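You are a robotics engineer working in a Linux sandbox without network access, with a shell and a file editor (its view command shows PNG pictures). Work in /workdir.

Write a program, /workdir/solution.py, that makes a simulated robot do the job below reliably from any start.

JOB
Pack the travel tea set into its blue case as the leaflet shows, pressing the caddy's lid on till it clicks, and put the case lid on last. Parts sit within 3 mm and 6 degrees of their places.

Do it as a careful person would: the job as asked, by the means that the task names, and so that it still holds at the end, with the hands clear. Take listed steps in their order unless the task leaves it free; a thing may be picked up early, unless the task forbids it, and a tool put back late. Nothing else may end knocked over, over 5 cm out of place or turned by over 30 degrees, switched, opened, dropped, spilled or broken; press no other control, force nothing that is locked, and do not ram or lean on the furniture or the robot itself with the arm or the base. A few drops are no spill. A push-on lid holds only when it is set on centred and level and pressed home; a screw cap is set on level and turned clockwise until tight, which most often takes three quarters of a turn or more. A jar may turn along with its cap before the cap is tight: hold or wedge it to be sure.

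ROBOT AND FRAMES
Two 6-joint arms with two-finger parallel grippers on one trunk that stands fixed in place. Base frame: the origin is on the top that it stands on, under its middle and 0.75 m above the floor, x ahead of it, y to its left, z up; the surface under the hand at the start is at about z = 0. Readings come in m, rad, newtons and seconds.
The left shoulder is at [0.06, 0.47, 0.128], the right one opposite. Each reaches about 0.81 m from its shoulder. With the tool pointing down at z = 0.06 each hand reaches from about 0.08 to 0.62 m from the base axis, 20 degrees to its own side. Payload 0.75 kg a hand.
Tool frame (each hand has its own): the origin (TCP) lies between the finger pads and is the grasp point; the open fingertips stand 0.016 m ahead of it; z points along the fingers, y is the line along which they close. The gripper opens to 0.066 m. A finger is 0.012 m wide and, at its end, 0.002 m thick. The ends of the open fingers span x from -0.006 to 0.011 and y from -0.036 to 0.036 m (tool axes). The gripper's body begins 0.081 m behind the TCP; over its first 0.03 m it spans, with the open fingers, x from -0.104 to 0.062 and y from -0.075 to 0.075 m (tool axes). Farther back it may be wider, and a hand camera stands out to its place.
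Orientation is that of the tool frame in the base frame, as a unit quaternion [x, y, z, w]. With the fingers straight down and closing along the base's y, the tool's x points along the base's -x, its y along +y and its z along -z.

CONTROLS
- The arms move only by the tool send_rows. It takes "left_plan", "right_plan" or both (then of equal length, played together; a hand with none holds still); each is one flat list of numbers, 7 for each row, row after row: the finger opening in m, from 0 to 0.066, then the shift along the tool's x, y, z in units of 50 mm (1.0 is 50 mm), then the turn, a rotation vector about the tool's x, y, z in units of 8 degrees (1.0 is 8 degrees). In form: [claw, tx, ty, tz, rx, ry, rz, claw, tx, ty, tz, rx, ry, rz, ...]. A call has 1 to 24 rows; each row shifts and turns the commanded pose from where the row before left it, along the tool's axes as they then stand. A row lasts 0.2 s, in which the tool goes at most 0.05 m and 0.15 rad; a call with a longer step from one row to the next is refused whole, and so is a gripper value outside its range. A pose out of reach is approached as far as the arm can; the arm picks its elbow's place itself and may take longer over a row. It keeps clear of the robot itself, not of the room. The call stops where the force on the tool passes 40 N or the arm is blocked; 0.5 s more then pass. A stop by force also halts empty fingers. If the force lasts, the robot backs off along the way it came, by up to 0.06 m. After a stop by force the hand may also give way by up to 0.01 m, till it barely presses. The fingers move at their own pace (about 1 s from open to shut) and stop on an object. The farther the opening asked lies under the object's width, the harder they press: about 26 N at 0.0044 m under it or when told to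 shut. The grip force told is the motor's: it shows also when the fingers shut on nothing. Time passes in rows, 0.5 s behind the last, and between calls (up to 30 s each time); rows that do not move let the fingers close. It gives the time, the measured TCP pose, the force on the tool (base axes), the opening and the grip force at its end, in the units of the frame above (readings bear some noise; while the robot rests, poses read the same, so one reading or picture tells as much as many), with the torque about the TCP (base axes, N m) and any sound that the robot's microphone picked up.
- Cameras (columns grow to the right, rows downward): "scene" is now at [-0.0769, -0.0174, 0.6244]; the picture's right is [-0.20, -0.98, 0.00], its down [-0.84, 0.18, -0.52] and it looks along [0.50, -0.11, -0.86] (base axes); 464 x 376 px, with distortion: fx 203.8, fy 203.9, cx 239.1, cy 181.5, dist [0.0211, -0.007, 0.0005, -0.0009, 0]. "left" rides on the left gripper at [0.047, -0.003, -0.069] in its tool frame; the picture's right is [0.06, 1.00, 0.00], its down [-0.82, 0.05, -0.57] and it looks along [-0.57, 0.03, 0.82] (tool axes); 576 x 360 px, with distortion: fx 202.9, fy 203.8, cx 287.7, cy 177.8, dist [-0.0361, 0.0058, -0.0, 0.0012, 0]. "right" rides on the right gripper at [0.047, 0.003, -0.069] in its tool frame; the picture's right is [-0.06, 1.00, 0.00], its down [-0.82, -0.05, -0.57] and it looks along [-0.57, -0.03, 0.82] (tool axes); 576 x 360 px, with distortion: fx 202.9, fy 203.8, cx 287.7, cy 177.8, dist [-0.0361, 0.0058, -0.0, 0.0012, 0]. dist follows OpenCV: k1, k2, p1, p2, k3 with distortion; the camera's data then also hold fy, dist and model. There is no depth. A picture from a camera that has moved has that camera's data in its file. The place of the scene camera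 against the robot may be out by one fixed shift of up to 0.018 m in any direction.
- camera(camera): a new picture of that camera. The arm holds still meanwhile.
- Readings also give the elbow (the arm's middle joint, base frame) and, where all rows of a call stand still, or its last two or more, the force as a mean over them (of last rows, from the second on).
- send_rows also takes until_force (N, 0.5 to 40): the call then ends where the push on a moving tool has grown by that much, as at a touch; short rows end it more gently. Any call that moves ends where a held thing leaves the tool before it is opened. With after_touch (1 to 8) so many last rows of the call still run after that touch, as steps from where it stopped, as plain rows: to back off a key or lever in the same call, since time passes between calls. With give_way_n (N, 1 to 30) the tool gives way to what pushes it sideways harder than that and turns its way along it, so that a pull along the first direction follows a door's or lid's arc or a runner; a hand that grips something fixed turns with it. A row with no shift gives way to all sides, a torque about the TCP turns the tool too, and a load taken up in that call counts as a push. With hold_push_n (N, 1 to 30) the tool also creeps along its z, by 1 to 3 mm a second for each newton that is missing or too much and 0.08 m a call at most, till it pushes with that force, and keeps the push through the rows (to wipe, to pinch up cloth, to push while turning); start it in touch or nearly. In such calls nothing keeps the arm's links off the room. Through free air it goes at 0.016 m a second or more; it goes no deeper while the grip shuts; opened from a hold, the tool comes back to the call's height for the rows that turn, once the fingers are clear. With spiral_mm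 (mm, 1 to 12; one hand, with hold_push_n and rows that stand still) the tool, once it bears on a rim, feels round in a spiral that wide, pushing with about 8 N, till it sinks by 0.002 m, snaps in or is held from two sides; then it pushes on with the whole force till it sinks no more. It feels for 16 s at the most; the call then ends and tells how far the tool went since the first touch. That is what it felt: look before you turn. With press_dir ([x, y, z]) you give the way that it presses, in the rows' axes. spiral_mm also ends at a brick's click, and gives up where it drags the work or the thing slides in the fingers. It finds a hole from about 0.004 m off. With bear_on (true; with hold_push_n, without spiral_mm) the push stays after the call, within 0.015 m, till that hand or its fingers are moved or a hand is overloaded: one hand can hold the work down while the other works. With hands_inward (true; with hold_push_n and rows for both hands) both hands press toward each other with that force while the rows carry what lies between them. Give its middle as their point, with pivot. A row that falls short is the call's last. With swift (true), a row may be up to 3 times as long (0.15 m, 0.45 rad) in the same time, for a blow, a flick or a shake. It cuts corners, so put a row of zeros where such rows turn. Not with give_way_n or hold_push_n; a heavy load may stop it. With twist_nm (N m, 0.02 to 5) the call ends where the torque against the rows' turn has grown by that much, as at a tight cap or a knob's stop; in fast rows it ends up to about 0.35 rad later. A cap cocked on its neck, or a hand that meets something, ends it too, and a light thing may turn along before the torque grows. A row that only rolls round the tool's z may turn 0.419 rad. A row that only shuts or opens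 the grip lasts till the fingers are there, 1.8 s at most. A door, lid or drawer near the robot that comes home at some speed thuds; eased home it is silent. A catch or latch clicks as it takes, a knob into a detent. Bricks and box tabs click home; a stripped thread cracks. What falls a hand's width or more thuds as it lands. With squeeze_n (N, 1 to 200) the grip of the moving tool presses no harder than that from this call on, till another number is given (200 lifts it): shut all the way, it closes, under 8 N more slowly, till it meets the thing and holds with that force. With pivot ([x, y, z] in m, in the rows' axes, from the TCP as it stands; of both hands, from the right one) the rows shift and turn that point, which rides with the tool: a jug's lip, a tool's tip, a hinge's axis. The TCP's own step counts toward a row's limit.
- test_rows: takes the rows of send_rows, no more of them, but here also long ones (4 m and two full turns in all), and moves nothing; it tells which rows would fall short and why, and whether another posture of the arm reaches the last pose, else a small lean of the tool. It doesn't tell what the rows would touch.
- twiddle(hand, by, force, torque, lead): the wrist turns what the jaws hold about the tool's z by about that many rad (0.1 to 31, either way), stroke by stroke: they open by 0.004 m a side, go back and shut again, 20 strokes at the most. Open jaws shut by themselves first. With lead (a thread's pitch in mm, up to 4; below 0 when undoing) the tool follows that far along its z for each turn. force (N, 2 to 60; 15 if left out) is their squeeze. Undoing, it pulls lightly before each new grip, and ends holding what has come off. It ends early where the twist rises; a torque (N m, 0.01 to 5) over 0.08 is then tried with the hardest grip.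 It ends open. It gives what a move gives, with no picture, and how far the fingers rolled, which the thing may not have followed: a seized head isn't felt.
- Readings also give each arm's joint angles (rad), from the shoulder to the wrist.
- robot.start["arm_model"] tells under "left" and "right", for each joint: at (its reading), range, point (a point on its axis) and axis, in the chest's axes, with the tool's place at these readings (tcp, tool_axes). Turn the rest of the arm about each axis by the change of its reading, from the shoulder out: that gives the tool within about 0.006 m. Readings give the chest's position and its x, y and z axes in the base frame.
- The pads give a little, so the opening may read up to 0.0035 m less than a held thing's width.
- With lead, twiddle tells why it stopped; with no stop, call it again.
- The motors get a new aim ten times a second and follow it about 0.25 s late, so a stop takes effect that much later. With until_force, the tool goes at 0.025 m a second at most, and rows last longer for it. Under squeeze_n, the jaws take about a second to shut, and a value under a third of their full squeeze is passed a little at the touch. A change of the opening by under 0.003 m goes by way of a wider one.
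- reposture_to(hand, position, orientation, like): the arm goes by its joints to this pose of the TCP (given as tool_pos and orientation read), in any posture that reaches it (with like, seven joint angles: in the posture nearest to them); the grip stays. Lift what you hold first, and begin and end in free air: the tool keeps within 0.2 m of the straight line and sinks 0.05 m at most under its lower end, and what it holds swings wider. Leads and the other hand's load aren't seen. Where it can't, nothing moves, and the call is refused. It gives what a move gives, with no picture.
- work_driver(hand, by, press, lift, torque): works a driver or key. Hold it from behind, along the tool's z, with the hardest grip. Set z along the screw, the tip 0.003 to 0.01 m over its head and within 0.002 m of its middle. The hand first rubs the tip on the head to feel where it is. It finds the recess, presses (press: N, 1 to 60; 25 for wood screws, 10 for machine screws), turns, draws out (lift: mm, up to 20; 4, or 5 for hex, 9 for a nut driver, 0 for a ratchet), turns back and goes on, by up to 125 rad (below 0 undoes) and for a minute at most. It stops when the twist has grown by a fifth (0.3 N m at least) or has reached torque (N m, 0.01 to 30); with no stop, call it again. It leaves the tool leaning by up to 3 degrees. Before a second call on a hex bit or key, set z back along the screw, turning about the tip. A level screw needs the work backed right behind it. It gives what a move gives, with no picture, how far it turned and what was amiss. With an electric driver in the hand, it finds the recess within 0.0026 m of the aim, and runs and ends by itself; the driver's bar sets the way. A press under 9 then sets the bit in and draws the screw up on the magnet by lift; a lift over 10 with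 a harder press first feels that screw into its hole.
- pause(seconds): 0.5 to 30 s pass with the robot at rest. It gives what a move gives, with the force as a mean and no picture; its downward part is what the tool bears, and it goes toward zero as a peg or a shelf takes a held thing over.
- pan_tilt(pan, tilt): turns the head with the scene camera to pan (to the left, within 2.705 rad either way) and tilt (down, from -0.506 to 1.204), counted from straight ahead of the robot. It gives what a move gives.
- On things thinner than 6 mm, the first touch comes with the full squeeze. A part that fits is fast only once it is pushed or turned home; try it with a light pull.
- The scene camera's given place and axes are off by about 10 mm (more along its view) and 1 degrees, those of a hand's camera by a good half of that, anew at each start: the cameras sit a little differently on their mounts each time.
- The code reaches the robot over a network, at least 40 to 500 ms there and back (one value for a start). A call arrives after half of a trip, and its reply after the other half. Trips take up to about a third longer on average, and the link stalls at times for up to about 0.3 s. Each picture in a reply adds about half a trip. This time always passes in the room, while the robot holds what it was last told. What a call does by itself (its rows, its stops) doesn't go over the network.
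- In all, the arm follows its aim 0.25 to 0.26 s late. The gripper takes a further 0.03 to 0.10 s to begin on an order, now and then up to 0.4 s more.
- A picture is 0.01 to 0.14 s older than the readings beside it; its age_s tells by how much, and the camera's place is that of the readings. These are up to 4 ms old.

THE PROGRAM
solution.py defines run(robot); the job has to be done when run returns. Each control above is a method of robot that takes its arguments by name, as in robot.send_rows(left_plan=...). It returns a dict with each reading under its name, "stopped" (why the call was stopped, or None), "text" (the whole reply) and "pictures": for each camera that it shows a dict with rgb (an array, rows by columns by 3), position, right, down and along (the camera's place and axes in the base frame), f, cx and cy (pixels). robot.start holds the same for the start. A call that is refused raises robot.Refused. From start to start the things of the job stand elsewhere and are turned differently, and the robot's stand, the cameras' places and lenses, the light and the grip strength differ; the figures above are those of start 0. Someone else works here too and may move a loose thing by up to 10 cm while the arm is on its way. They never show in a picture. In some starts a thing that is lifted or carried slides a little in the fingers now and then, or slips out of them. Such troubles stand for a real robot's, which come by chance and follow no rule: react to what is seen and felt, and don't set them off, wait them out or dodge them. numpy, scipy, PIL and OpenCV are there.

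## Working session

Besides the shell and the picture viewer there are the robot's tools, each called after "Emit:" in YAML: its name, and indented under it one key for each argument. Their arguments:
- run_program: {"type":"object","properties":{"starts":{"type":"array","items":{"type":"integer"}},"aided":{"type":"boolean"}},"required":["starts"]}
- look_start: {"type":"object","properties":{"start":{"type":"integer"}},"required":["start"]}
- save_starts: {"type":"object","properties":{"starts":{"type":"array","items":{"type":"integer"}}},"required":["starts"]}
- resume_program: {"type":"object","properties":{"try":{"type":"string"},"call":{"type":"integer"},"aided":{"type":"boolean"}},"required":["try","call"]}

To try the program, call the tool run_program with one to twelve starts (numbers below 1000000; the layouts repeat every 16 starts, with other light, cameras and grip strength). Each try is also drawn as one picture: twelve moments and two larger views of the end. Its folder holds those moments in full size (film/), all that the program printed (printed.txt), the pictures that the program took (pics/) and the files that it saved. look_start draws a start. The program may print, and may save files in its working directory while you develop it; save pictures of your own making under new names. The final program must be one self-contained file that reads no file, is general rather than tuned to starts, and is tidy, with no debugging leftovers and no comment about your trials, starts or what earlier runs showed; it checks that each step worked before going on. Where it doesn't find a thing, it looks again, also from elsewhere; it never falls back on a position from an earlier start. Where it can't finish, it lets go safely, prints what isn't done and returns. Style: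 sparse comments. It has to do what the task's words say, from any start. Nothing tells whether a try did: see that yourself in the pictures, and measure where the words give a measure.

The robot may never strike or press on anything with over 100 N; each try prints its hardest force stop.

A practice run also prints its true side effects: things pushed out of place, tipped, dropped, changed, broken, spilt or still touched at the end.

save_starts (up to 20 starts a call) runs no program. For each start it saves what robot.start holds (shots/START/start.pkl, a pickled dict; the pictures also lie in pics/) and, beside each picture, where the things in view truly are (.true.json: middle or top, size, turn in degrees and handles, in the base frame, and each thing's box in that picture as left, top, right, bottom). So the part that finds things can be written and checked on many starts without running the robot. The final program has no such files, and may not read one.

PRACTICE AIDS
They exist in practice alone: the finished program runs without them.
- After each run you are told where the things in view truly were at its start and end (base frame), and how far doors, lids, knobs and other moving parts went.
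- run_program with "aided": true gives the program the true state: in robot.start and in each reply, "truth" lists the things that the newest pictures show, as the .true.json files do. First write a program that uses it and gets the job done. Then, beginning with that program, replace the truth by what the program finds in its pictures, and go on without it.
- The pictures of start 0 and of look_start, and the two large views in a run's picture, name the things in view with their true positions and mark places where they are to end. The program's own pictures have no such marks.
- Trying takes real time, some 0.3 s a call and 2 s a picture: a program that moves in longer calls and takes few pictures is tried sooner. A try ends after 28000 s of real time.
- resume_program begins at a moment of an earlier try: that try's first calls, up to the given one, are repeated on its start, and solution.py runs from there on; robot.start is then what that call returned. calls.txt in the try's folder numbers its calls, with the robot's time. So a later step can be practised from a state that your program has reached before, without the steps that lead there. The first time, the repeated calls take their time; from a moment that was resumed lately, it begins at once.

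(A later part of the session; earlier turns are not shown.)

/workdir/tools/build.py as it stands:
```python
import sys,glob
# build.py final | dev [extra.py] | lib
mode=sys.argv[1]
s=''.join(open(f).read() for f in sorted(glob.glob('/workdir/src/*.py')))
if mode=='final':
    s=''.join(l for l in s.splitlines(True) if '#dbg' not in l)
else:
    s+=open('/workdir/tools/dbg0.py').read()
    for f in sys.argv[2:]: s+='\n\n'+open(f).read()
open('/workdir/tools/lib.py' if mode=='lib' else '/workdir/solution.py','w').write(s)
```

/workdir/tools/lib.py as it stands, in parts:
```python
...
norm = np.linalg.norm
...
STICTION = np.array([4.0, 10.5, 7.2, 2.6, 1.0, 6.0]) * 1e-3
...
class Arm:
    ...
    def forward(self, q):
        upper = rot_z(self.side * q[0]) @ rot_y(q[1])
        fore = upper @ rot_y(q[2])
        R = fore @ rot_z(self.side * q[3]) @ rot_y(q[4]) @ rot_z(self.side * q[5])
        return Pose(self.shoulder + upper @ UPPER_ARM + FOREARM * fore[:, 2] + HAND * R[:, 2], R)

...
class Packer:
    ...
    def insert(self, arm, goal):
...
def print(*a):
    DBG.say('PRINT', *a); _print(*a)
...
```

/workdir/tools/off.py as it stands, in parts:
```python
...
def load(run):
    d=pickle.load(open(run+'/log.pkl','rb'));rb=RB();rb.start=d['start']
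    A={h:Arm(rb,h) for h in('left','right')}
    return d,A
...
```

```bash
cd /workdir && grep -n -B3 -A8 "slipped" runs/01[1-5]*/debug.txt | cut -c1-230 | head -120
```

```text
runs/012_start1/debug.txt-447- 979   grasp error [0.6 0.7 0.0] width 11.20 22.80
runs/012_start1/debug.txt-448- 981   #150 hand case lid s=0.61 n=29 [0.1 0.2 0.2] [ 0.1 -0.1  0.1] [3.2 0.1 5.4]
runs/012_start1/debug.txt-449- 984    TEXT stopped in row 9 (right hand): the held thing left the tool; the commanded pose is now the measured one
runs/012_start1/debug.txt:450: 984 PRINT the case lid slipped out of the fingers
runs/012_start1/debug.txt-451- 988 checkpoint 689 case lid
runs/012_start1/debug.txt-452-1001   #151 set case lid s=0.46 n=50 [ 2.0 -3.1 -1.1] [-2.6  2.5  0.2]
runs/012_start1/debug.txt-453-1001   #151 case case s=0.50 n=15 [0.0 0.5 0.1] [-0.0  0.0 -0.0]
runs/012_start1/debug.txt-454-1001   seated [ 2.0 -3.6 -1.3] 3.62 0.00
runs/012_start1/debug.txt-455-1001   discover case lid:0.80 [ 271.2 -322.9    8.9]
runs/012_start1/debug.txt-456-1001 PLAN case lid at [ 271.2 -322.9    8.9] tilt 0 right cost 1.0 pitch -9 yaw 68->90 direct
runs/012_start1/debug.txt-457-1008   #154 look case lid s=0.71 n=77 [-0.1 -0.7  0.8] [-0.3  0.4 -0.0]
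runs/012_start1/debug.txt-458-1010   #155 look case lid s=0.70 n=136 [ 0.4 -0.0 -0.1] [ 0.1 -0.1 -0.0]
--
runs/012_start5/debug.txt-70- 193   grasp error [ 0.3 -0.0  2.0] width 14.40 21.70
runs/012_start5/debug.txt-71- 194   #32 hand teapot lid s=0.41 n=29 [0.0 0.1 0.7] [0.1 0.2 0.0] [3.1 0.1 9.7]
runs/012_start5/debug.txt-72- 196    TEXT stopped in row 8 (left hand): the held thing left the tool; the commanded pose is now the measured one
runs/012_start5/debug.txt:73: 196 PRINT the teapot lid slipped out of the fingers
runs/012_start5/debug.txt-74- 200 checkpoint 114 teapot lid
runs/012_start5/debug.txt-75- 212   #33 set teapot lid s=0.24 n=30 [ 2.0 -1.8 -3.6] [ 0.3  2.0 -0.0]
runs/012_start5/debug.txt-76- 212   #33 case case s=0.68 n=418 [ 0.3 -0.1 -0.0] [-0.2 -0.1 -0.1]
runs/012_start5/debug.txt-77- 212   seated [ 1.7 -1.9 -3.5] 2.12 0.00
runs/012_start5/debug.txt-78- 212   discover teapot lid:0.46 [ 50.9 155.0   1.0]
runs/012_start5/debug.txt-79- 212 PLAN teapot lid at [ 50.8 154.8   1.0] tilt 0 left cost 0.0 pitch 0 yaw 0->-90 direct
runs/012_start5/debug.txt-80- 216   #36 look teapot lid s=0.62 n=84 [ 0.1 -0.3  0.8] [-0.0 -0.2 -0.0]
runs/012_start5/debug.txt-81- 218   #37 look teapot lid s=0.57 n=149 [-0.0 -0.1 -0.2] [ 0.0 -0.4 -0.0]
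--
runs/012_start5/debug.txt-293- 544   grasp error [ 0.3  0.2 -0.3] width 11.20 21.80
runs/012_start5/debug.txt-294- 546   #97 hand case lid s=0.58 n=29 [ 0.2 -0.2  0.4] [ 0.0 -0.3 -0.1] [ 2.7 -0.2  5.5]
runs/012_start5/debug.txt-295- 548    TEXT stopped in row 7 (right hand): the held thing left the tool; the commanded pose is now the measured one
runs/012_start5/debug.txt:296: 548 PRINT the case lid slipped out of the fingers
runs/012_start5/debug.txt-297- 552 checkpoint 411 case lid
runs/012_start5/debug.txt-298- 564   #99 set case lid s=0.28 n=37 [-0.5 -3.4  1.1] [-2.7  2.4 -0.6]
runs/012_start5/debug.txt-299- 564   #99 case case s=0.52 n=29 [0.1 0.4 0.2] [ 0.0 -0.0 -0.1]
runs/012_start5/debug.txt-300- 564   seated [-0.6 -3.8  0.9] 3.59 0.00
runs/012_start5/debug.txt-301- 564   discover case lid:0.81 [ 212.3 -190.5    8.9]
runs/012_start5/debug.txt-302- 564 PLAN case lid at [ 212.3 -190.5    8.9] tilt 0 right cost 2.8 pitch -18 yaw 2->90 direct
runs/012_start5/debug.txt-303- 571   #101 look case lid s=0.74 n=82 [-0.6  0.3  0.0] [ 0.2 -0.0  0.1]
runs/012_start5/debug.txt-304- 573   #102 look case lid s=0.75 n=147 [0.4 0.1 0.3] [-0.0  0.1 -0.1]
--
runs/012_start5/debug.txt-306- 578   grasp error [0.1 0.2 1.4] width 11.20 21.80
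runs/012_start5/debug.txt-307- 580   #103 hand case lid s=0.58 n=29 [ 0.3 -0.1  0.1] [ 0.1 -0.1 -0.2] [ 2.8 -0.2  7.4]
runs/012_start5/debug.txt-308- 583    TEXT stopped in row 10 (right hand): the held thing left the tool; the commanded pose is now the measured one
runs/012_start5/debug.txt:309: 583 PRINT the case lid slipped out of the fingers
runs/012_start5/debug.txt-310- 586 checkpoint 431 case lid
runs/012_start5/debug.txt-311- 598   #105 set case lid s=0.32 n=47 [-3.5 -2.5  3.0] [ 1.7 -2.0 -0.0]
runs/012_start5/debug.txt-312- 598   #105 case case s=0.60 n=34 [0.0 0.3 0.1] [-0.0  0.1 -0.1]
runs/012_start5/debug.txt-313- 598   seated [-3.6 -2.8  2.9] 2.72 0.00
runs/012_start5/debug.txt-314- 598   discover case lid:0.76 [ 210.3 -196.2    8.8]
runs/012_start5/debug.txt-315- 598 PLAN case lid at [ 210.3 -196.2    8.8] tilt 0 right cost 2.8 pitch -18 yaw 5->90 direct
runs/012_start5/debug.txt-316- 606   #107 look case lid s=0.78 n=87 [-0.2  0.1 -0.2] [ 0.2 -0.1 -0.1]
runs/012_start5/debug.txt-317- 608   #108 look case lid s=0.75 n=147 [0.4 0.3 0.3] [0.0 0.1 0.0]
--
runs/015_start5/debug.txt-169- 378   grasp error [-0.2 -0.1 -1.4] width 43.90 22.30
runs/015_start5/debug.txt-170- 380   #60 hand caddy s=0.64 n=0 [-0.2  0.0  1.3] [0.1 0.0 1.0] [ 2.6 -0.2  3.3]
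runs/015_start5/debug.txt-171- 382    TEXT stopped in row 8 (right hand): the held thing left the tool; the commanded pose is now the measured one
runs/015_start5/debug.txt:172: 382 PRINT the caddy slipped out of the fingers
runs/015_start5/debug.txt-173- 386 checkpoint 266 caddy
runs/015_start5/debug.txt-174- 399   discover caddy:0.50 [ 366.1 -205.3   27.1]
runs/015_start5/debug.txt-175- 399 PLAN caddy at [ 366.1 -205.3   27.1] tilt 90 right cost 20.9 pitch 40 yaw 122->150 RELAY
runs/015_start5/debug.txt-176- 410   #64 look caddy s=0.27 n=29 [-0.2  1.7  2.5] [ 3.5  2.2 -0.1]
runs/015_start5/debug.txt-177- 410   discover caddy:0.64 [ 394.1 -247.0   31.5]
runs/015_start5/debug.txt-178- 410 PRINT the caddy is not where it was
runs/015_start5/debug.txt-179- 410 checkpoint 276 caddy
runs/015_start5/debug.txt-180- 410 PRINT neither hand can get the caddy to its place
```

```bash
cd /workdir && grep -c PLAN runs/01[1-5]*/debug.txt; grep -h "PRINT" runs/015*/debug.txt | cut -c6- | sort | uniq -c | sort -rn | head -40; cat tools/mock.py | head -80
```

```text
runs/011_start0/debug.txt:13
runs/012_start1/debug.txt:24
runs/012_start2/debug.txt:20
runs/012_start3/debug.txt:13
runs/012_start4/debug.txt:14
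runs/012_start5/debug.txt:23
runs/012_start8/debug.txt:13
runs/013_start2/debug.txt:1
runs/014_start2/debug.txt:1
runs/015_start0/debug.txt:8
runs/015_start1/debug.txt:13
runs/015_start11/debug.txt:10
runs/015_start12/debug.txt:10
runs/015_start3/debug.txt:12
runs/015_start4/debug.txt:22
runs/015_start5/debug.txt:9
runs/015_start6/debug.txt:8
runs/015_start7/debug.txt:4
runs/015_start8/debug.txt:15
runs/015_start9/debug.txt:11
     40 PRINT neither hand can get the caddy lid to its place
     15 PRINT the cup is not where it was
     12 PRINT the right arm finds no clear way
      8 PRINT neither hand can get the caddy to its place
      4 PRINT The tea set is packed.
      4 PRINT Not packed: caddy lid, case lid
      2 PRINT the fingers met something on the way to the cup
      2 PRINT the fingers met something on the way to the caddy
      2 PRINT the cup does not go in
      2 PRINT the case is not where it was
      2 PRINT the caddy is not where it was
      2 PRINT the caddy does not sit right
      1 PRINT the strainer is not where it was
      1 PRINT the cup is turned otherwise than it seemed
      1 PRINT the cup does not sit right
      1 PRINT the caddy slipped out of the fingers
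      1 PRINT the caddy is turned otherwise than it seemed
      1 PRINT real 1979 s, cpu 148 s, 130 pictures, 365 calls, t=1069
      1 PRINT real 1647 s, cpu 85 s, 101 pictures, 334 calls, t=789
      1 PRINT real 1634 s, cpu 89 s, 106 pictures, 352 calls, t=807
      1 PRINT real 1632 s, cpu 104 s, 94 pictures, 354 calls, t=807
      1 PRINT real 1492 s, cpu 109 s, 100 pictures, 358 calls, t=689
      1 PRINT real 1391 s, cpu 83 s, 90 pictures, 290 calls, t=669
      1 PRINT real 1316 s, cpu 96 s, 76 pictures, 247 calls, t=533
      1 PRINT real 1180 s, cpu 84 s, 86 pictures, 275 calls, t=492
      1 PRINT real 1169 s, cpu 93 s, 64 pictures, 209 calls, t=463
      1 PRINT real 1072 s, cpu 78 s, 49 pictures, 167 calls, t=341
      1 PRINT real 1060 s, cpu 97 s, 65 pictures, 212 calls, t=426
      1 PRINT Not packed: cup, cup, cup, cup, caddy, caddy lid, case lid
      1 PRINT Not packed: cup, caddy, caddy lid, case lid
      1 PRINT Not packed: caddy, caddy lid, case lid
# replays the pictures of a run with a kinematic robot: catches Python errors
import sys;sys.path.insert(0,'/workdir/tools')
from off import *
d,A=load(glob.glob('/workdir/runs/*'+sys.argv[1])[-1]);DBG.on=True
class Mock:
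    class Refused(Exception): pass
    def __init__(s): s.start=d['start'];s.r=dict(d['start']);s.n=0;s.P={h:A[h].forward(A[h].q) for h in A}
    def send_rows(s,left_plan=None,right_plan=None,**o):
        h='left' if left_plan else 'right';rows=np.reshape(left_plan or right_plan,(-1,7))
        for r in rows: s.P[h]=s.P[h]@Pose(r[1:4]*.05,rot(r[4:]*8*DEG))
        s.r={**s.r,h+'_tool_pos':s.P[h].p,h+'_joint angles':np.insert(A[h].inverse(s.P[h]),2,0),h+'_grip_width':rows[-1,0] or d['log'][s.n]['width'],'text':'head pan\n','t':s.r['t']+.2*len(rows)+.5}
        return s.r
    def camera(s,camera):
        if s.n>=int(sys.argv[2]): raise SystemExit
        e=d['log'][s.n];s.n+=1
        return {'pictures':{camera:{**e['pic'],'rgb':cv2.imdecode(e['pic']['png'],1)}}}
try: lib._run(Mock())
except SystemExit: pass
finally: print('\n'.join(DBG.lines)[-3000:])
```

```bash
cd /workdir && grep -h "audit" runs/015*/debug.txt runs/014*/debug.txt | cut -c1-120; grep -h -E "set (cup|teapot|strainer|caddy|case lid)" runs/015*/debug.txt | awk '{ $1=""; $2=""; print }' | sed -E 's/\[.*//' | sort | awk '{k=$2 ($3 ~ /lid/ ? " lid" : ""); a[k]=a[k] " " $(NF-1)} END {for (k in a) print k, a[k]}' | sed 's/s=//g'
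```

```text
 700   audit teapot 0.39 31.75 72 0.51 [-0.3 -1.0 -0.3]
 700   audit strainer 0.28 32.03 40 0.00 [-0.3 -2.1  2.9]
 700   audit teapot lid 0.41 56.14 126 0.95 [0.2 0.4 0.0]
 700   audit cup 0.67 78.43 108 0.77 [ 0.2 -0.1 -0.5]
 700   audit cup 0.64 63.68 90 0.87 [ 0.1  0.2 -0.4]
 700   audit cup 0.67 82.00 109 0.91 [ 0.0  0.1 -0.4]
 700   audit cup 0.54 30.42 46 0.85 [-0.0  0.0  0.2]
 700   audit caddy 0.48 21.52 39 0.06 [1.0 0.4 0.3]
 700   audit caddy lid 0.41 31.50 66 0.70 [-0.9  0.5  0.9]
 568   audit teapot 0.19 16.60 78 0.52 [0.0 1.1 0.2]
 568   audit strainer 0.42 26.16 41 0.00 [0.2 0.1 1.9]
 568   audit teapot lid 0.33 44.46 126 0.95 [ 0.2  0.3 -0.6]
 568   audit cup 0.48 55.14 104 0.88 [ 0.2  0.1 -0.6]
 568   audit cup 0.57 59.18 92 0.88 [ 0.0  0.2 -0.3]
 568   audit cup 0.70 84.91 112 0.91 [ 0.2  0.0 -0.2]
 568   audit cup 0.52 26.09 40 0.85 [-0.1 -0.0 -0.4]
 568   audit caddy 0.27 16.32 49 0.06 [-0.2  0.6 -1.9]
 568   audit caddy lid 0.24 18.45 67 0.84 [ 0.0 -0.1  0.1]
 688   audit teapot 0.22 21.06 78 0.54 [-0.4 -0.6 -0.6]
 688   audit strainer 0.28 13.55 41 0.00 [-0.2  0.5  0.8]
 688   audit teapot lid 0.27 36.89 126 0.95 [-0.3  0.5 -0.2]
 688   audit cup 0.43 51.02 109 0.90 [ 0.3 -0.1 -1.1]
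 688   audit cup 0.53 51.98 89 0.88 [ 0.1  0.4 -0.2]
 688   audit cup 0.65 78.57 108 0.93 [ 0.2  0.2 -0.3]
 688   audit cup 0.53 27.65 41 0.85 [ 0.2 -0.0 -0.3]
 688   audit caddy 0.37 20.80 43 0.08 [-0.7  0.2 -0.1]
 688   audit caddy lid 0.32 23.97 67 0.80 [-0.8  0.4  1.7]
 432   audit teapot 0.36 27.78 71 0.45 [-0.4  0.3  0.5]
 432   audit strainer 0.33 18.72 43 0.25 [0.6 0.5 0.4]
 432   audit teapot lid 0.46 61.94 126 0.95 [-0.6  0.7 -0.6]
 432   audit cup 0.64 72.43 105 0.81 [ 0.2 -0.3 -0.8]
 432   audit cup 0.72 77.95 98 0.86 [0.1 0.1 0.1]
 432   audit cup 0.74 90.37 106 0.90 [-0.2  0.4 -0.4]
 432   audit cup 0.66 32.76 39 0.83 [ 0.4 -0.1 -0.1]
 432   audit caddy 0.42 27.14 47 0.20 [-1.3  0.0 -0.6]
 432   audit caddy lid 0.38 29.03 66 0.86 [ 0.2 -0.3 -0.5]
 563   audit teapot 0.28 24.41 78 0.60 [0.3 0.3 0.1]
 563   audit strainer 0.29 15.56 41 0.00 [0.8 0.3 1.4]
 563   audit teapot lid 0.36 48.69 126 0.95 [ 0.5  1.0 -1.1]
 563   audit cup 0.60 67.28 103 0.80 [ 0.7  0.3 -1.3]
 563   audit cup 0.60 66.51 98 0.83 [-0.1  0.3 -0.6]
 563   audit cup 0.68 79.94 105 0.92 [-0.1  0.3 -0.9]
 563   audit cup 0.57 30.80 44 0.85 [ 0.2 -0.0  0.5]
 563   audit caddy 0.35 25.91 62 0.06 [ 0.7 -0.5 -0.4]
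 563   audit caddy lid 0.40 30.96 60 0.88 [-1.3 -1.5 -0.3]
case lid  0.51 0.58 0.59 0.61
strainer  0.42 0.47 0.51 0.53 0.55 0.55 0.57 0.63 0.63 0.65 0.65
caddy lid  0.42 0.48 0.52 0.61
teapot lid  0.49 0.52 0.52 0.53 0.55 0.56 0.56 0.56 0.59 0.64 0.64
caddy  0.47 0.54 0.54 0.58 0.59 0.59 0.60 0.61 0.64 0.65
cup  0.19 0.19 0.20 0.20 0.27 0.58 0.59 0.59 0.59 0.60 0.60 0.61 0.61 0.62 0.62 0.62 0.63 0.65 0.65 0.66 0.66 0.67 0.67 0.67 0.67 0.68 0.68 0.69 0.69 0.69 0.69 0.69 0.69 0.69 0.69 0.70 0.70 0.71 0.73 0.73 0.73 0.73 0.74 0.76
teapot  0.60 0.62 0.64 0.65 0.65 0.66 0.66 0.66 0.68 0.68 0.70
```

```bash
cd /workdir && sed -n '/PLAN caddy at/,$p' runs/015_start1/debug.txt | cut -c1-170 | head -150
```

```text
 487 PLAN caddy at [ 223.5 -141.7    9.3] tilt 0 right cost 0.0 pitch 0 yaw 134->-75 direct
 497   #64 look caddy s=0.57 n=80 [-1.3  2.2 -1.7] [4.3 3.4 0.0]
 500   #65 look caddy s=0.53 n=140 [-1.0  2.4  0.2] [ 4.4  1.4 -0.0]
 505    down 17.70 [ 0.4  0.2 17.0] [-0.3  1.5  2.6]
 507    down 8.85 [ 1.7 -0.4  7.8] [0.5 0.9 3.1]
 509    down 0.00 [ 1.3 -1.2 -1.3] [0.4 0.3 3.8]
 512   grasp error [0.8 0.4 0.4] width 43.50 22.40
 514   #66 hand caddy s=0.53 n=0 [-0.3  0.1  1.3] [ 0.3 -0.1  2.0] [2.1 0.2 5.1]
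 523   #67 hand caddy s=0.71 n=0 [ 0.1  0.1 -0.1] [ 0.2 -0.0  1.0] [2.1 0.4 5.2]
 523   #67 case case s=0.61 n=150 [-0.6  0.0  0.5] [ 0.4 -0.1  0.1]
 528   hover error [ 0.0 -0.1 -0.2  0.1 -0.1 -0.2]
 528   #68 hand caddy s=0.68 n=0 [ 0.0 -0.0  0.0] [-0.0  0.1  0.0] [2.1 0.4 5.2]
 528   #68 case case s=0.59 n=145 [-0.3 -0.1  0.1] [ 0.1 -0.1  0.1]
 528   hover error [-0.2 -0.0  0.7  0.3  0.0 -0.1]
 531    down 15.12 [ 0.4  0.8 19.7] [1.8 0.4 3.7]
 534    down 7.56 [-0.6  0.7 11.4] [-1.1 -1.2  1.2]
 535    down 0.00 [0.1 0.9 4.9] [0.0 1.1 2.4]
 537   left 1.86
 542   #69 set caddy s=0.59 n=74 [ 0.3 -2.5 -3.4] [-6.5 -0.7 -0.1]
 542   #69 case case s=0.57 n=174 [-0.6  0.0  0.3] [ 0.5 -0.1  0.1]
 542   seated [ 0.4 -1.9 -1.8] 6.53 0.40
 542 PRINT the caddy does not sit right
 542 checkpoint 299 caddy
 542 PLAN caddy at [ 385.2 -107.6   15.4] tilt 0 right cost 0.0 pitch 0 yaw 90->90 direct
 551   #70 look caddy s=0.48 n=67 [-0.1 -0.9 -0.3] [-1.0 -0.2  0.0]
 554   #71 look caddy s=0.56 n=150 [-0.0 -0.3  0.8] [-0.0 -0.1  0.0]
 560    down 17.68 [ 0.0  0.2 17.5] [0.4 1.6 3.8]
 562    down 8.84 [ 1.1 -0.2  9.3] [0.8 1.6 3.0]
 564    down 0.00 [ 0.2 -0.7 -0.9] [ 0.7 -0.7  2.6]
 566   grasp error [-0.3  0.1 -2.0] width 43.90 23.30
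 567   #72 hand caddy s=0.58 n=0 [-0.4 -0.3  0.9] [-0.2 -0.2  1.0] [2.8 0.5 3.1]
 570   #73 hand caddy s=0.65 n=0 [ 0.1  0.2 -0.1] [ 0.2 -0.2 -2.0] [2.7 0.5 3.2]
 570   #73 case case s=0.51 n=266 [-0.2 -0.0  0.3] [-0.1 -0.1  0.1]
 572   hover error [ 0.5 -0.3  0.7 -0.1  0.3  0.1]
 572   #74 hand caddy s=0.66 n=0 [-0.1  0.0  0.0] [ 0.1  0.0 -0.0] [2.7 0.5 3.1]
 572   #74 case case s=0.52 n=272 [-0.2 -0.0  0.1] [-0.1 -0.1  0.1]
 577   hover error [ 0.1 -0.0 -0.9 -0.4 -0.1 -0.2]
 579    down 14.06 [-0.2  2.7 20.6] [1.0 0.3 6.6]
 580   left 17.64
 583   #75 hand caddy s=0.67 n=0 [ 0.0 -0.1  0.1] [-0.0  0.0 -0.0] [2.7 0.5 3.1]
 583   #75 case case s=0.51 n=274 [-0.1  0.0  0.2] [-0.1 -0.1  0.0]
 586   hover error [-0.1 -0.3 -0.4  0.2 -0.3 -0.0]
 586   #76 hand caddy s=0.69 n=0 [-0.0  0.0 -0.0] [0.1 0.0 0.0] [2.7 0.5 3.1]
 586   #76 case case s=0.53 n=278 [-0.1  0.1  0.1] [-0.1 -0.1  0.1]
 586   hover error [ 0.0 -0.2 -1.6  0.2 -0.3  0.1]
 589    down 13.57 [-0.2 -1.1 12.8] [2.0 2.6 3.2]
 591    down 6.78 [-0.3 -1.0  5.4] [1.9 1.9 3.4]
 592    down 0.00 [-0.2 -0.8  1.7] [3.2 2.1 9.7]
 594   left -1.30
 600   #77 set caddy s=0.60 n=77 [ 0.1  2.8 -0.3] [ 7.3 -0.2  0.0]
 600   #77 case case s=0.54 n=430 [ 0.0 -0.2  0.1] [-0.0 -0.2 -0.0]
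 600   seated [-0.6  2.0 -1.2] 7.32 0.04
 600 PRINT the caddy does not sit right
 600 checkpoint 334 caddy
 600 PLAN caddy at [ 384.7 -111.3   15.9] tilt 0 right cost 0.1 pitch 0 yaw 30->30 direct
 604   #78 look caddy s=0.55 n=71 [ 0.8  3.6 -0.1] [ 6.3 -1.9  0.0]
 607   #79 look caddy s=0.57 n=140 [ 0.6  1.6 -0.6] [ 1.2 -0.4  0.0]
 615    down 18.13 [-0.7  2.3 21.6] [0.5 3.0 2.0]
 617    down 9.06 [-0.5  1.9 12.7] [0.5 1.7 3.6]
 620    down 0.00 [0.7 1.3 4.8] [0.3 1.1 2.8]
 625   grasp error [-1.3  0.4  0.1] width 43.40 23.10
 627   #80 hand caddy s=0.59 n=0 [-0.6 -0.0  1.9] [-0.6  0.2  1.0] [2.0 0.3 4.2]
 629   #81 hand caddy s=0.64 n=0 [0.2 0.2 0.1] [ 0.5 -0.3 -0.0] [1.9 0.4 4.2]
 629   #81 case case s=0.61 n=196 [-0.2  0.2  0.3] [ 0.0 -0.0  0.1]
 632   hover error [ 0.2  0.3  1.6  0.2  0.1 -0.3]
 632   #82 hand caddy s=0.63 n=0 [ 0.0  0.0 -0.1] [ 0.0 -0.0 -0.0] [1.8 0.4 4.3]
 632   #82 case case s=0.60 n=164 [-0.5  0.3  0.3] [-0.0 -0.1  0.1]
 632   hover error [ 0.1  0.3  0.6  0.1  0.2 -0.2]
 634    down 15.07 [ 0.8 -0.4 14.5] [0.6 0.9 2.6]
 636    down 7.53 [ 0.9 -0.8  8.1] [1.8 0.8 3.4]
 638    down 0.00 [ 1.2 -0.4  0.8] [4.1 2.9 7.7]
 638   left -2.16
 643   #83 set caddy s=0.58 n=81 [ 0.1  0.0 -1.4] [0.6 0.1 0.0]
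 643   #83 case case s=0.62 n=302 [-0.5  0.1 -0.1] [0.1 0.0 0.0]
 643   seated [ 1.5  0.0 -1.7] 0.79 0.16
 643 checkpoint 362 caddy lid
 643 PLAN caddy lid at [ 128.8 -102.4   -0.7] tilt 0 right cost 6.3 pitch 0 yaw 180->0 direct
 652   #84 look caddy lid s=0.60 n=41 [ 0.2 -0.4  0.9] [-0.5  5.8  0.0]
 654   #85 look caddy lid s=0.59 n=79 [-1.0 -0.3  0.1] [-0.7  2.8 -0.0]
 659    down 5.98 [ 0.8 -0.9  4.1] [0.3 0.8 2.3]
 660    down 0.00 [ 0.9 -1.1 -2.2] [0.4 0.5 3.0]
 662   grasp error [ 0.9 -1.2 -2.5] width 45.10 23.20
 664   #86 hand caddy lid s=0.48 n=26 [-0.0 -0.4  0.5] [ 0.7 -2.8  0.0] [1.5 0.4 8.5]
 673   #87 hand caddy lid s=0.47 n=24 [-0.1 -0.2  0.2] [ 1.1 -0.1 -0.0] [1.6 0.2 8.4]
 673   #87 case case s=0.50 n=184 [ 0.0  0.2 -0.5] [ 0.1 -0.1  0.0]
 679   hover error [-1.1  0.5 -1.2 -0.1  0.0 -0.0]
 679   #88 hand caddy lid s=0.47 n=25 [-0.0  0.0  0.0] [ 0.8 -0.0  0.0] [1.6 0.2 8.4]
 679   #88 case case s=0.48 n=159 [ 0.1  0.5 -0.5] [0.1 0.1 0.0]
 682   hover error [-0.4 -0.0  1.5  0.4 -0.2 -0.0]
 684    down 7.26 [0.0 0.1 8.9] [1.2 1.5 3.0]
 685    down 0.00 [-0.4  0.2  5.6] [-3.4 -4.7  6.6]
 687   left 2.60
 688    press 6.00 [ 0.1  0.5 -0.1] [1.9 1.4 8.3]
 690    TEXT heard: snap
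 690    press 12.00 [ 0.4  0.8 -1.1] [ 1.0  1.3 15.2]
 696   #89 set caddy lid s=0.52 n=39 [-0.4 -0.5 -0.4] [4.4 2.7 0.1]
 696   #89 case case s=0.44 n=240 [ 0.2  0.5 -0.1] [0.6 0.0 0.1]
 696   seated [-0.6  0.9  1.1] 5.17 0.00
 696 checkpoint 392 case lid
 700   #90 case case s=0.49 n=435 [ 0.5 -0.2 -0.4] [ 0.1 -0.2 -0.0]
 700   audit teapot 0.39 31.75 72 0.51 [-0.3 -1.0 -0.3]
 700   audit strainer 0.28 32.03 40 0.00 [-0.3 -2.1  2.9]
 700   audit teapot lid 0.41 56.14 126 0.95 [0.2 0.4 0.0]
 700   audit cup 0.67 78.43 108 0.77 [ 0.2 -0.1 -0.5]
 700   audit cup 0.64 63.68 90 0.87 [ 0.1  0.2 -0.4]
 700   audit cup 0.67 82.00 109 0.91 [ 0.0  0.1 -0.4]
 700   audit cup 0.54 30.42 46 0.85 [-0.0  0.0  0.2]
 700   audit caddy 0.48 21.52 39 0.06 [1.0 0.4 0.3]
 700   audit caddy lid 0.41 31.50 66 0.70 [-0.9  0.5  0.9]
 700 PLAN case lid at [ 285.6 -320.4    8.4] tilt 0 right cost 0.9 pitch -9 yaw 66->90 direct
 709   #91 case case s=0.45 n=437 [ 0.4 -0.6  0.1] [-0.1  0.3 -0.3]
 712   #92 look case lid s=0.78 n=84 [-0.7 -0.4  0.0] [-0.2 -0.1  0.0]
 715   #93 look case lid s=0.77 n=150 [0.1 0.2 0.0] [-0.0  0.1 -0.0]
 722    down 0.00 [0.5 0.8 2.4] [ 1.3 -0.9 -4.3]
 728   grasp error [-0.1  0.2  1.4] width 9.10 23.20
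 729   #94 hand case lid s=0.69 n=30 [-0.2  0.3  0.0] [-0.1 -0.0  0.1] [2.6 0.4 1.4]
 734   #95 hand case lid s=0.69 n=31 [-0.0  0.1 -0.0] [ 0.0  0.0 -0.1] [2.5 0.4 1.4]
 734   #96 watch case lid s=0.61 n=112 [ 2.1 -0.9  1.0] [-0.0  0.2 -0.1]
 734   #96 case case s=0.43 n=384 [ 0.3 -0.1  0.1] [0.0 0.1 0.1]
 741    down 59.14 [-1.1 -2.3 60.4] [ 9.3 15.5  3.1]
 743    down 49.28 [-1.1 -2.3 49.9] [10.3 15.0  3.9]
 745    down 39.43 [-1.3 -2.2 39.8] [2.9 5.1 2.2]
 747    down 29.57 [-1.1 -1.5 28.0] [4.8 6.8 1.9]
 748    down 19.71 [-0.1 -2.7 20.0] [ 9.1 12.6  1.4]
 750    down 9.86 [-0.2 -2.2 10.4] [3.1 5.3 1.5]
 752    down 0.00 [-0.7 -1.8 -1.4] [3.9 6.6 1.1]
 753   #97 hand case lid s=0.69 n=30 [ 0.0 -0.0 -0.0] [ 0.0  0.0 -0.0] [2.6 0.4 1.4]
 753   #98 watch case lid s=0.45 n=97 [-2.4  0.5  0.7] [ 0.0  0.1 -0.5]
 753   #98 case case s=0.79 n=136 [0.0 0.4 0.9] [0.0 0.0 0.2]
 760   hover error [ 1.5 -0.8 -2.3 -0.3 -0.0  0.0]
 760   #99 hand case lid s=0.69 n=30 [-0.0 -0.2 -0.0] [-0.0 -0.0  0.1] [2.7 0.4 1.4]
 760   #100 watch case lid s=0.45 n=93 [-1.8  0.1  1.0] [ 0.1  0.1 -0.6]
 760   #100 case case s=0.77 n=132 [0.3 0.2 0.5] [-0.2  0.3  0.1]
 763   hover error [-0.2 -0.5  1.6  0.3 -0.1 -0.3]
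 765    down 7.32 [ 2.5  1.8 12.3] [5.7 7.5 8.7]
 768    down 0.00 [ 3.9  3.0 12.1] [ 5.8  8.2 12.8]
 769   left 9.09
 770   #101 hand case lid s=0.64 n=27 [-2.7  0.2  0.8] [-2.0  2.7 -0.1] [0.4 0.3 1.0]
 770   #102 watch case lid s=0.49 n=101 [ 2.2 -3.0  0.3] [-0.0 -0.2 -0.0]
 770   #102 case case s=0.65 n=129 [0.1 0.4 0.6] [0.1 0.2 0.1]
 775   hover error [ 0.1  0.0 -0.5 -0.0 -0.0  0.0]
 775   #103 hand case lid s=0.67 n=28 [ 0.1  0.8 -0.1] [ 0.4 -0.2  0.0] [-0.0  0.4  1.2]
 775   #104 watch case lid s=0.40 n=81 [ 0.9 -0.2  0.6] [-0.0  0.1  1.0]
 775   #104 case case s=0.74 n=114 [0.2 0.3 0.5] [ 0.0 -0.1  0.1]
 782   hover error [-1.0  0.3  1.5  0.1  0.0  0.4]
 784    down 7.25 [ 0.1  1.2 12.5] [0.8 2.3 3.7]
 786    down 0.00 [ 0.9  1.9 12.2] [ 3.1  3.9 11.6]
 787   left 9.17
 793    TEXT stopped in row 10 (right hand): it sank and bears again, or is held from two sides; the commanded pose is now the measured one
 793   spiral [ 1.5  2.1 -1.8] [-0.6  0.3  7.0]
```

```bash
cd /workdir && cat > tools/anmot5.py <<'EOF'
# joint play model: which way of re-anchoring predicts small moves best
import sys;sys.path.insert(0,'/workdir/tools')
from off import *
np.set_printoptions(precision=2)
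seqs=[]
for r in sorted(glob.glob('runs/015*')):
    if not os.path.exists(r+'/log.pkl'): continue
    d,A=load(r)
    for h in A:
        C=[c for c in d['calls'] if c['h']==h];prev=None;S=[]
        for c in C:
            if prev is not None:
                if 'goal' in c: S.append(dict(q0=prev['q'],q1=c['q'],du=c['goal']+c['lead']-prev['q'],goal=c['goal'],touch=c['touching'],n=c['n'],w=c['w'],z=c['p'][2],F=c['F'],t=c['t'],h=h,run=r))
                else: S.append(dict(q0=prev['q'],q1=c['q'],du=None if c['stopped'] or c['n']>2 else np.zeros(6),goal=None,touch=False,n=c['n'],w=c['w'],z=c['p'][2],F=c['F'],t=c['t'],h=h,run=r))
            prev=c
        seqs.append((A[h],S))
pickle.dump([(a.name,a.shoulder,S) for a,S in seqs],open('/tmp/seqs.pkl','wb'))
print(sum(len(S) for a,S in seqs))
a,S=seqs[0]
for s in S[20:75]:
    if s['du'] is not None: print('%4.0f'%s['t'],s['n'],int(s['touch']),'du',(s['du']*1000).round(1),'dq',((s['q1']-s['q0'])*1000).round(1))
EOF
python3 tools/anmot5.py
```

```text
3141
  98 1 0 du [ -0.30 -10.90 -16.20   3.00  16.40  -1.50] dq [ 0.00 -4.20 -8.30  0.00 21.50 -3.00]
 100 1 0 du [-0.30 -6.70 -7.90  3.00 -5.10 12.00] dq [ -0.50  -4.20 -12.80   3.00  -1.00  -0.40]
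 101 1 0 du [  0.20  -6.00  28.00  -0.10 -13.90   5.90] dq [ -1.10  -7.40  14.80   2.00 -12.40   9.80]
 103 5 1 du [  7.80  26.10  31.50  -5.20 -34.30 -12.20] dq [  0.80   2.80  20.40  -5.00 -30.20  -1.20]
 106 5 1 du [  0.00   4.60  18.20   5.20 -22.90  -0.10] dq [  0.40  -1.70  33.50   5.00 -35.90  -3.50]
 108 5 1 du [  0.00   5.40  16.90  -5.20 -22.30   0.30] dq [  0.10   7.40  11.10  -4.00 -17.40  -3.00]
 109 1 0 du [ 0.00 -7.90 -1.70  0.00 -2.10  0.00] dq [-0.20  1.00  1.40  0.00  5.60 -2.20]
 111 2 0 du [0.00 0.00 0.00 0.00 0.00 0.00] dq [  0.40  -1.60   2.10  -0.00 -10.50   0.40]
 113 7 0 du [  -0.10  -37.20 -113.00   -0.10  119.20    0.50] dq [   0.30  -17.40 -107.60   -3.00  123.00    0.30]
 114 1 0 du [ -0.00  23.90 -96.70   0.00  88.00   0.10] dq [ -0.20   1.60 -91.60   0.00  87.00  -0.20]
 118 5 0 du [ -65.80 -363.30  576.80 -163.40 -225.90 -196.10] dq [ -53.30 -350.50  568.00 -158.90 -229.80 -184.30]
 120 4 0 du [  -5.10   64.60  111.20   -6.40 -150.00   31.70] dq [ -10.20   33.30  125.10   -3.10 -162.30   19.90]
 122 1 0 du [ 8.60 26.30 -3.20 -4.10 -9.00  4.40] dq [-0.60 27.60  0.60 -4.10 -4.90  3.40]
 124 1 0 du [  6.30 -21.00  -3.80  -0.10  -2.10   0.80] dq [ 2.80 -0.90  2.30 -0.10 -6.60  0.10]
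 124 1 0 du [ 3.50 -0.40 -6.10  0.00  4.50  0.60] dq [ 3.40  1.00 -7.90  0.10  8.00  0.00]
 126 5 1 du [  0.10  36.30  36.90  -2.60 -42.10   7.60] dq [  2.70  17.50  15.90  -3.00 -29.60   0.80]
 128 1 0 du [ 0.00  0.00 -8.40  0.00 12.50 -6.70] dq [ 0.30  1.90 -0.30  0.00  3.50  0.20]
 129 1 0 du [ -8.00 -21.00   8.80   0.30 -16.00   6.70] dq [-0.10 -0.60  1.40 -0.10 -8.80  5.00]
 132 2 0 du [0.00 0.00 0.00 0.00 0.00 0.00] dq [-0.50 -0.80  0.40  1.00  1.60  3.40]
 133 4 0 du [ -0.00 -22.80 -47.20   7.80  56.80 -21.70] dq [  0.10 -14.30 -34.00   2.00  52.40 -16.80]
 138 18 0 du [   66.00   159.80  -423.40   176.30   156.90 -1547.50] dq [   61.60   139.80  -450.80   174.90   168.90 -1546.60]
 141 1 0 du [ -9.20   9.00  20.10   3.30 -18.40  11.70] dq [ -0.70   3.50  33.30   1.10 -29.80   5.40]
 142 1 0 du [ -4.10   4.50 -14.40   2.20  11.40   0.40] dq [-5.40  5.30 -4.00  2.10 13.70  0.50]
 143 1 0 du [  8.00 -21.00  -9.20   0.10  -2.30  -0.10] dq [-0.10 -1.40 -6.90 -0.00 -4.60  0.00]
 145 1 0 du [ 1.50  0.50 15.10 -0.20  2.20  0.10] dq [-0.10  1.30 -3.00  0.00  8.70 -0.10]
 146 1 0 du [ 1.60 -0.80  3.70 -0.30 -6.50  0.20] dq [ 1.60 -0.70  1.10  0.10 -0.50  1.60]
 148 5 1 du [ -0.00  24.60  43.80  -0.20 -51.00 -12.60] dq [  0.80  11.50  34.80  -0.10 -46.30  -8.20]
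 150 3 1 du [ -8.00 -16.90  26.00   0.00 -30.10  11.60] dq [ -0.40  -1.10  39.70   0.00 -43.50   1.70]
 151 3 1 du [  0.00  26.30  24.10   0.10 -29.30  -0.40] dq [  0.40   4.10  24.90  -0.00 -27.00   5.40]
 153 3 1 du [  0.00   6.40  22.30   0.30 -28.60 -12.40] dq [ -1.60   3.20   8.90   0.20 -18.10  -6.50]
 154 1 0 du [ 0.00 -1.70 -7.80  0.00  4.10  0.00] dq [ 0.10  0.30 -0.60 -0.00  0.30  0.10]
 156 2 0 du [0.00 0.00 0.00 0.00 0.00 0.00] dq [  0.20   4.10   9.40  -0.00 -11.50  -1.90]
 158 5 0 du [ -0.00 -34.80 -72.20  -0.30  73.90   8.50] dq [ -0.70 -13.90 -58.60   2.10  70.50   1.20]
 159 1 0 du [ -0.00  -6.80 -72.50  -0.30  78.40   1.50] dq [ -0.00 -12.80 -62.10  -0.30  77.00   2.10]
 163 9 0 du [ -96.60 -537.80  896.70  -17.60 -207.00 -906.30] dq [ -91.00 -549.50  884.80  -16.00 -211.20 -894.00]
 166 4 0 du [  -3.80   92.50   82.70    5.20 -149.90   -0.70] dq [  -8.00   70.50   87.10    5.00 -154.60   -8.90]
 168 1 0 du [  7.80  31.00  12.10  -5.20 -19.70  11.80] dq [  1.20  35.50   9.50   0.00 -14.90   4.10]
 169 1 0 du [  2.90 -21.00 -14.40  -4.20  -2.80   3.90] dq [ 3.10 -4.10  0.90 -7.00 -8.80  8.10]
 171 4 1 du [ -0.20  44.20  27.10   5.20 -37.30 -12.00] dq [  4.50  29.10   8.80  -0.00 -28.90   1.50]
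 172 2 1 du [ -7.80  10.60   7.00   0.00 -17.60  -0.00] dq [ -5.90  10.40   7.80   6.00 -19.20  -9.80]
 174 1 0 du [ 0.00  0.00 -3.10  0.00  4.90  0.00] dq [-0.20  1.10 -0.40  0.00  1.30 -0.20]
 175 2 0 du [0.00 0.00 0.00 0.00 0.00 0.00] dq [-0.70 -0.30  0.90  1.00 -2.60 -0.70]
 177 4 0 du [ -0.00 -51.20 -41.00  -0.20  65.50   0.30] dq [  0.00 -32.60 -26.10  -1.00  64.70  -0.00]
 182 15 0 du [  117.00   586.80 -1182.90   -15.40   597.90 -1186.60] dq [  112.20   593.50 -1227.20   -20.00   623.70 -1182.90]
 184 1 0 du [-8.40 42.70  0.60  7.10 -3.40 12.00] dq [-0.10 36.60  4.20  4.00 -9.80  2.90]
 185 1 0 du [ -2.10 -21.00 -14.40   3.20   6.40 -12.00] dq [-0.20  0.50 -5.60  3.00  5.20 -0.10]
 186 1 0 du [ -1.90 -15.40  14.40   0.20   1.20  -1.80] dq [ -2.00 -10.90  -1.80   2.00   3.70   0.90]
 189 5 1 du [  0.60 -21.40  85.90  -7.00 -78.60  13.00] dq [ -0.90 -29.30  86.20  -2.00 -73.90  -0.90]
 190 1 0 du [ 0.00  0.00  0.00  1.70  4.80 -1.90] dq [  0.10  -8.40  15.30  -1.00 -11.90   0.20]
 192 2 0 du [0.00 0.00 0.00 0.00 0.00 0.00] dq [-0.00 -1.70  1.40  0.00 10.30  0.10]
 194 5 0 du [ -0.00  10.10 -98.20  -0.00  92.80 -12.80] dq [  -0.40    2.60 -100.50   -4.00   92.80   -0.60]
 196 1 0 du [  -0.00   24.50 -131.50   -0.20  104.70   -1.60] dq [  -2.20   27.80 -145.70    4.00  113.90  -11.10]
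 203 20 0 du [ -320.40 -1207.20  1292.00    11.70  -104.90  1944.50] dq [ -332.80 -1210.00  1301.80    19.10  -123.90  1923.30]
 206 5 0 du [-195.70 -174.60   52.20  -11.10  138.90  289.60] dq [-194.60 -181.00   55.00   -7.10  141.00  294.40]
 261 11 0 du [1029.80  530.20  103.90    8.00 -624.60 1420.60] dq [1030.50  527.00  122.30   -2.00 -623.40 1433.60]
```

```bash
cd /workdir && cat > tools/anmot6.py <<'EOF'
import sys;sys.path.insert(0,'/workdir/tools')
from off import *
np.set_printoptions(precision=2)
seqs=pickle.load(open('/tmp/seqs.pkl','rb'))
d,A=load('runs/015_start0')
def jac(a,q):
    p=a.forward(q).p;return np.array([(a.forward(q+1e-5*e).p-p)/1e-5 for e in np.eye(6)]).T
for h,sh,S in seqs:
    prev=None
    for s in S:
        s['J']=jac(A[h],s['q1']);dp=A[h].forward(s['q1']).p-A[h].forward(s['q0']).p;s['dp']=dp
        s['kind']=None
        if s['du'] is not None and s['goal'] is not None:
            want=A[h].forward(s['goal']).p-A[h].forward(s['q0']).p;s['want']=want
            if not s['touch'] and norm(want)<0.005 and s['F'][2]<7 and prev is not None and not prev['touch']: s['kind']='settle'
            if s['touch'] and s['w']>0.06: s['kind']='down1' if not prev['touch'] else 'down2'
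        prev=s
def run(B,mode,k=1.0,thr=3e-3):
    E={'settle':[],'down1':[],'down2':[]}
    for h,sh,S in seqs:
        st=np.zeros(6)
        for s in S:
            dq=s['q1']-s['q0']
            if s['du'] is None: st=np.zeros(6);continue
            u=st+s['du'];pred=u-np.clip(u,-B,B)
            if s['kind']: E[s['kind']].append(s['J']@(dq-pred)*1000)
            new=u-dq
            if mode=='cur': st=new if s['touch'] else np.clip(new,-B,B)
            elif mode=='clip': st=np.clip(new,-B,B)
            elif mode=='edge':
                c=np.clip(new,-B,B);st=np.where(np.abs(dq)>thr,c+k*(np.sign(dq)*B-c),c)
            elif mode=='soft':
                c=new+k*(np.clip(u,-B,B)-new);st=c
    return {n:np.array(e) for n,e in E.items()}
def rep(t,E): print(t.ljust(22),' '.join('%s n=%d mean%s rms%s'%(n,len(e),np.median(e,0),1.48*np.median(np.abs(e),0)) for n,e in E.items()))
rep('cur',run(STICTION,'cur'));rep('clip',run(STICTION,'clip'))
for k in (.5,1): rep('edge %.1f'%k,run(STICTION,'edge',k))
for k in (.3,.5,.7,1): rep('soft %.1f'%k,run(STICTION,'soft',k))
for f in (.7,1.3): rep('soft .7 B*%.1f'%f,run(STICTION*f,'soft',.7))
EOF
python3 tools/anmot6.py
```

```text
cur                    settle n=661 mean[-0.18 -0.01 -0.44] rms[1.01 0.86 2.26] down1 n=88 mean[-0.14 -0.02 -0.47] rms[0.87 0.88 1.84] down2 n=100 mean[-0.03 -0.01 -0.34] rms[0.99 1.01 1.73]
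clip                   settle n=661 mean[-0.19 -0.01 -0.55] rms[0.99 0.88 2.25] down1 n=88 mean[-0.14  0.02 -0.47] rms[0.94 0.85 1.89] down2 n=100 mean[-0.18 -0.06 -1.20] rms[1.01 0.97 1.86]
edge 0.5               settle n=661 mean[-0.13 -0.06 -0.34] rms[0.85 0.83 1.81] down1 n=88 mean[-0.02  0.04 -0.29] rms[0.86 0.82 1.50] down2 n=100 mean[-0.05 -0.05 -0.49] rms[0.74 0.74 0.80]
edge 1.0               settle n=661 mean[-0.04 -0.10 -0.08] rms[0.87 0.85 1.65] down1 n=88 mean[ 0.08 -0.03  0.01] rms[0.95 0.87 1.22] down2 n=100 mean[ 0.05 -0.17 -0.01] rms[0.53 0.60 0.77]
soft 0.3               settle n=661 mean[ 0.04 -0.08 -0.98] rms[0.95 0.86 2.01] down1 n=88 mean[ 0.28  0.04 -0.24] rms[1.11 0.82 1.31] down2 n=100 mean[ 0.30 -0.14 -0.14] rms[0.73 0.62 0.80]
soft 0.5               settle n=661 mean[-0.05 -0.05 -0.59] rms[0.84 0.79 1.68] down1 n=88 mean[ 0.11 -0.00 -0.00] rms[0.75 0.77 1.23] down2 n=100 mean[ 0.08 -0.05  0.09] rms[0.64 0.54 0.69]
soft 0.7               settle n=661 mean[-0.07 -0.06 -0.30] rms[0.82 0.74 1.65] down1 n=88 mean[ 0.05 -0.03 -0.04] rms[0.78 0.73 1.24] down2 n=100 mean[ 0.02 -0.09  0.01] rms[0.62 0.54 0.75]
soft 1.0               settle n=661 mean[-0.04 -0.06 -0.09] rms[0.83 0.81 1.60] down1 n=88 mean[-0.01 -0.02  0.01] rms[0.86 0.84 1.27] down2 n=100 mean[ 0.00 -0.16 -0.01] rms[0.57 0.53 0.77]
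soft .7 B*0.7          settle n=661 mean[-0.17  0.02 -0.97] rms[1.03 0.85 3.02] down1 n=88 mean[ 0.13 -0.08  1.10] rms[0.87 1.47 1.95] down2 n=100 mean[ 0.12 -0.12  0.45] rms[0.70 0.69 0.97]
soft .7 B*1.3          settle n=661 mean[-0.02 -0.04 -0.07] rms[0.82 0.88 1.43] down1 n=88 mean[-0.06  0.17 -0.56] rms[0.78 0.82 1.48] down2 n=100 mean[ 0.01 -0.07 -0.22] rms[0.55 0.53 0.71]
```

```bash
cd /workdir && cat >> tools/anmot6.py <<'EOF'
from scipy.optimize import minimize
def cost(E): return sum(np.log1p((e/np.array([1,1,1.7]))**2).sum()*w for e,w in zip(E.values(),(1,2,2)))
print('----')
best=STICTION.copy();k=np.full(6,.8)
for it in range(3):
    for j in range(6):
        c=[(cost(run(best*np.where(np.arange(6)==j,f,1),'soft',k)),f) for f in (.6,.8,.9,1,1.1,1.25,1.6)]
        best[j]*=min(c)[1]
    for j in range(6):
        c=[(cost(run(best,'soft',np.where(np.arange(6)==j,f,k))),f) for f in (.3,.5,.7,.85,1)]
        k[j]=min(c)[1]
    print(best*1000,k,min(c)[0])
rep('best',run(best,'soft',k));rep('best k.8',run(best,'soft',.8));print(cost(run(best,'soft',.8)),cost(run(best,'soft',1.)),cost(run(STICTION,'cur')))
# per-run band
all_=seqs
for i in range(0,len(all_),2):
    seqs=all_[i:i+2]
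    print(seqs[0][2][0]['run'],[int(cost(run(best*f,'soft',k))) for f in (.6,.8,1,1.2,1.4,1.7)])
EOF
python3 tools/anmot6.py | sed -n '/----/,$p'
```

```text
----
[ 4.40 13.13  6.48  1.56  0.60  3.60] [0.85 0.85 0.70 0.85 0.70 0.30] 1101.3410439473207
[ 4.40 13.13  6.48  1.25  0.36  2.16] [0.85 0.85 0.70 0.85 0.70 0.30] 1094.2054690110228
[ 4.40 13.13  6.48  1.25  0.22  1.30] [0.85 0.85 0.70 0.85 0.70 0.30] 1092.763649862837
best                   settle n=661 mean[-0.06 -0.06 -0.18] rms[0.71 0.68 1.37] down1 n=88 mean[-0.01  0.03 -0.05] rms[0.72 0.74 1.10] down2 n=100 mean[-0.00 -0.07 -0.04] rms[0.48 0.49 0.79]
best k.8               settle n=661 mean[-0.08 -0.05 -0.15] rms[0.71 0.71 1.36] down1 n=88 mean[ 0.01  0.01 -0.09] rms[0.67 0.71 1.16] down2 n=100 mean[ 0.01 -0.07 -0.09] rms[0.50 0.48 0.74]
1108.0610171448666 1165.032660405784 1903.3932473168097
runs/015_start0 [144, 76, 56, 64, 74, 97]
runs/015_start1 [234, 153, 103, 96, 116, 149]
runs/015_start11 [178, 117, 90, 105, 133, 167]
runs/015_start12 [254, 195, 183, 202, 224, 253]
runs/015_start3 [221, 171, 153, 161, 173, 206]
runs/015_start4 [187, 117, 98, 120, 146, 174]
runs/015_start5 [164, 102, 77, 73, 76, 97]
runs/015_start6 [125, 81, 74, 91, 99, 119]
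runs/015_start7 [74, 54, 50, 59, 66, 72]
runs/015_start8 [252, 157, 127, 146, 172, 193]
runs/015_start9 [159, 108, 76, 80, 92, 113]
```

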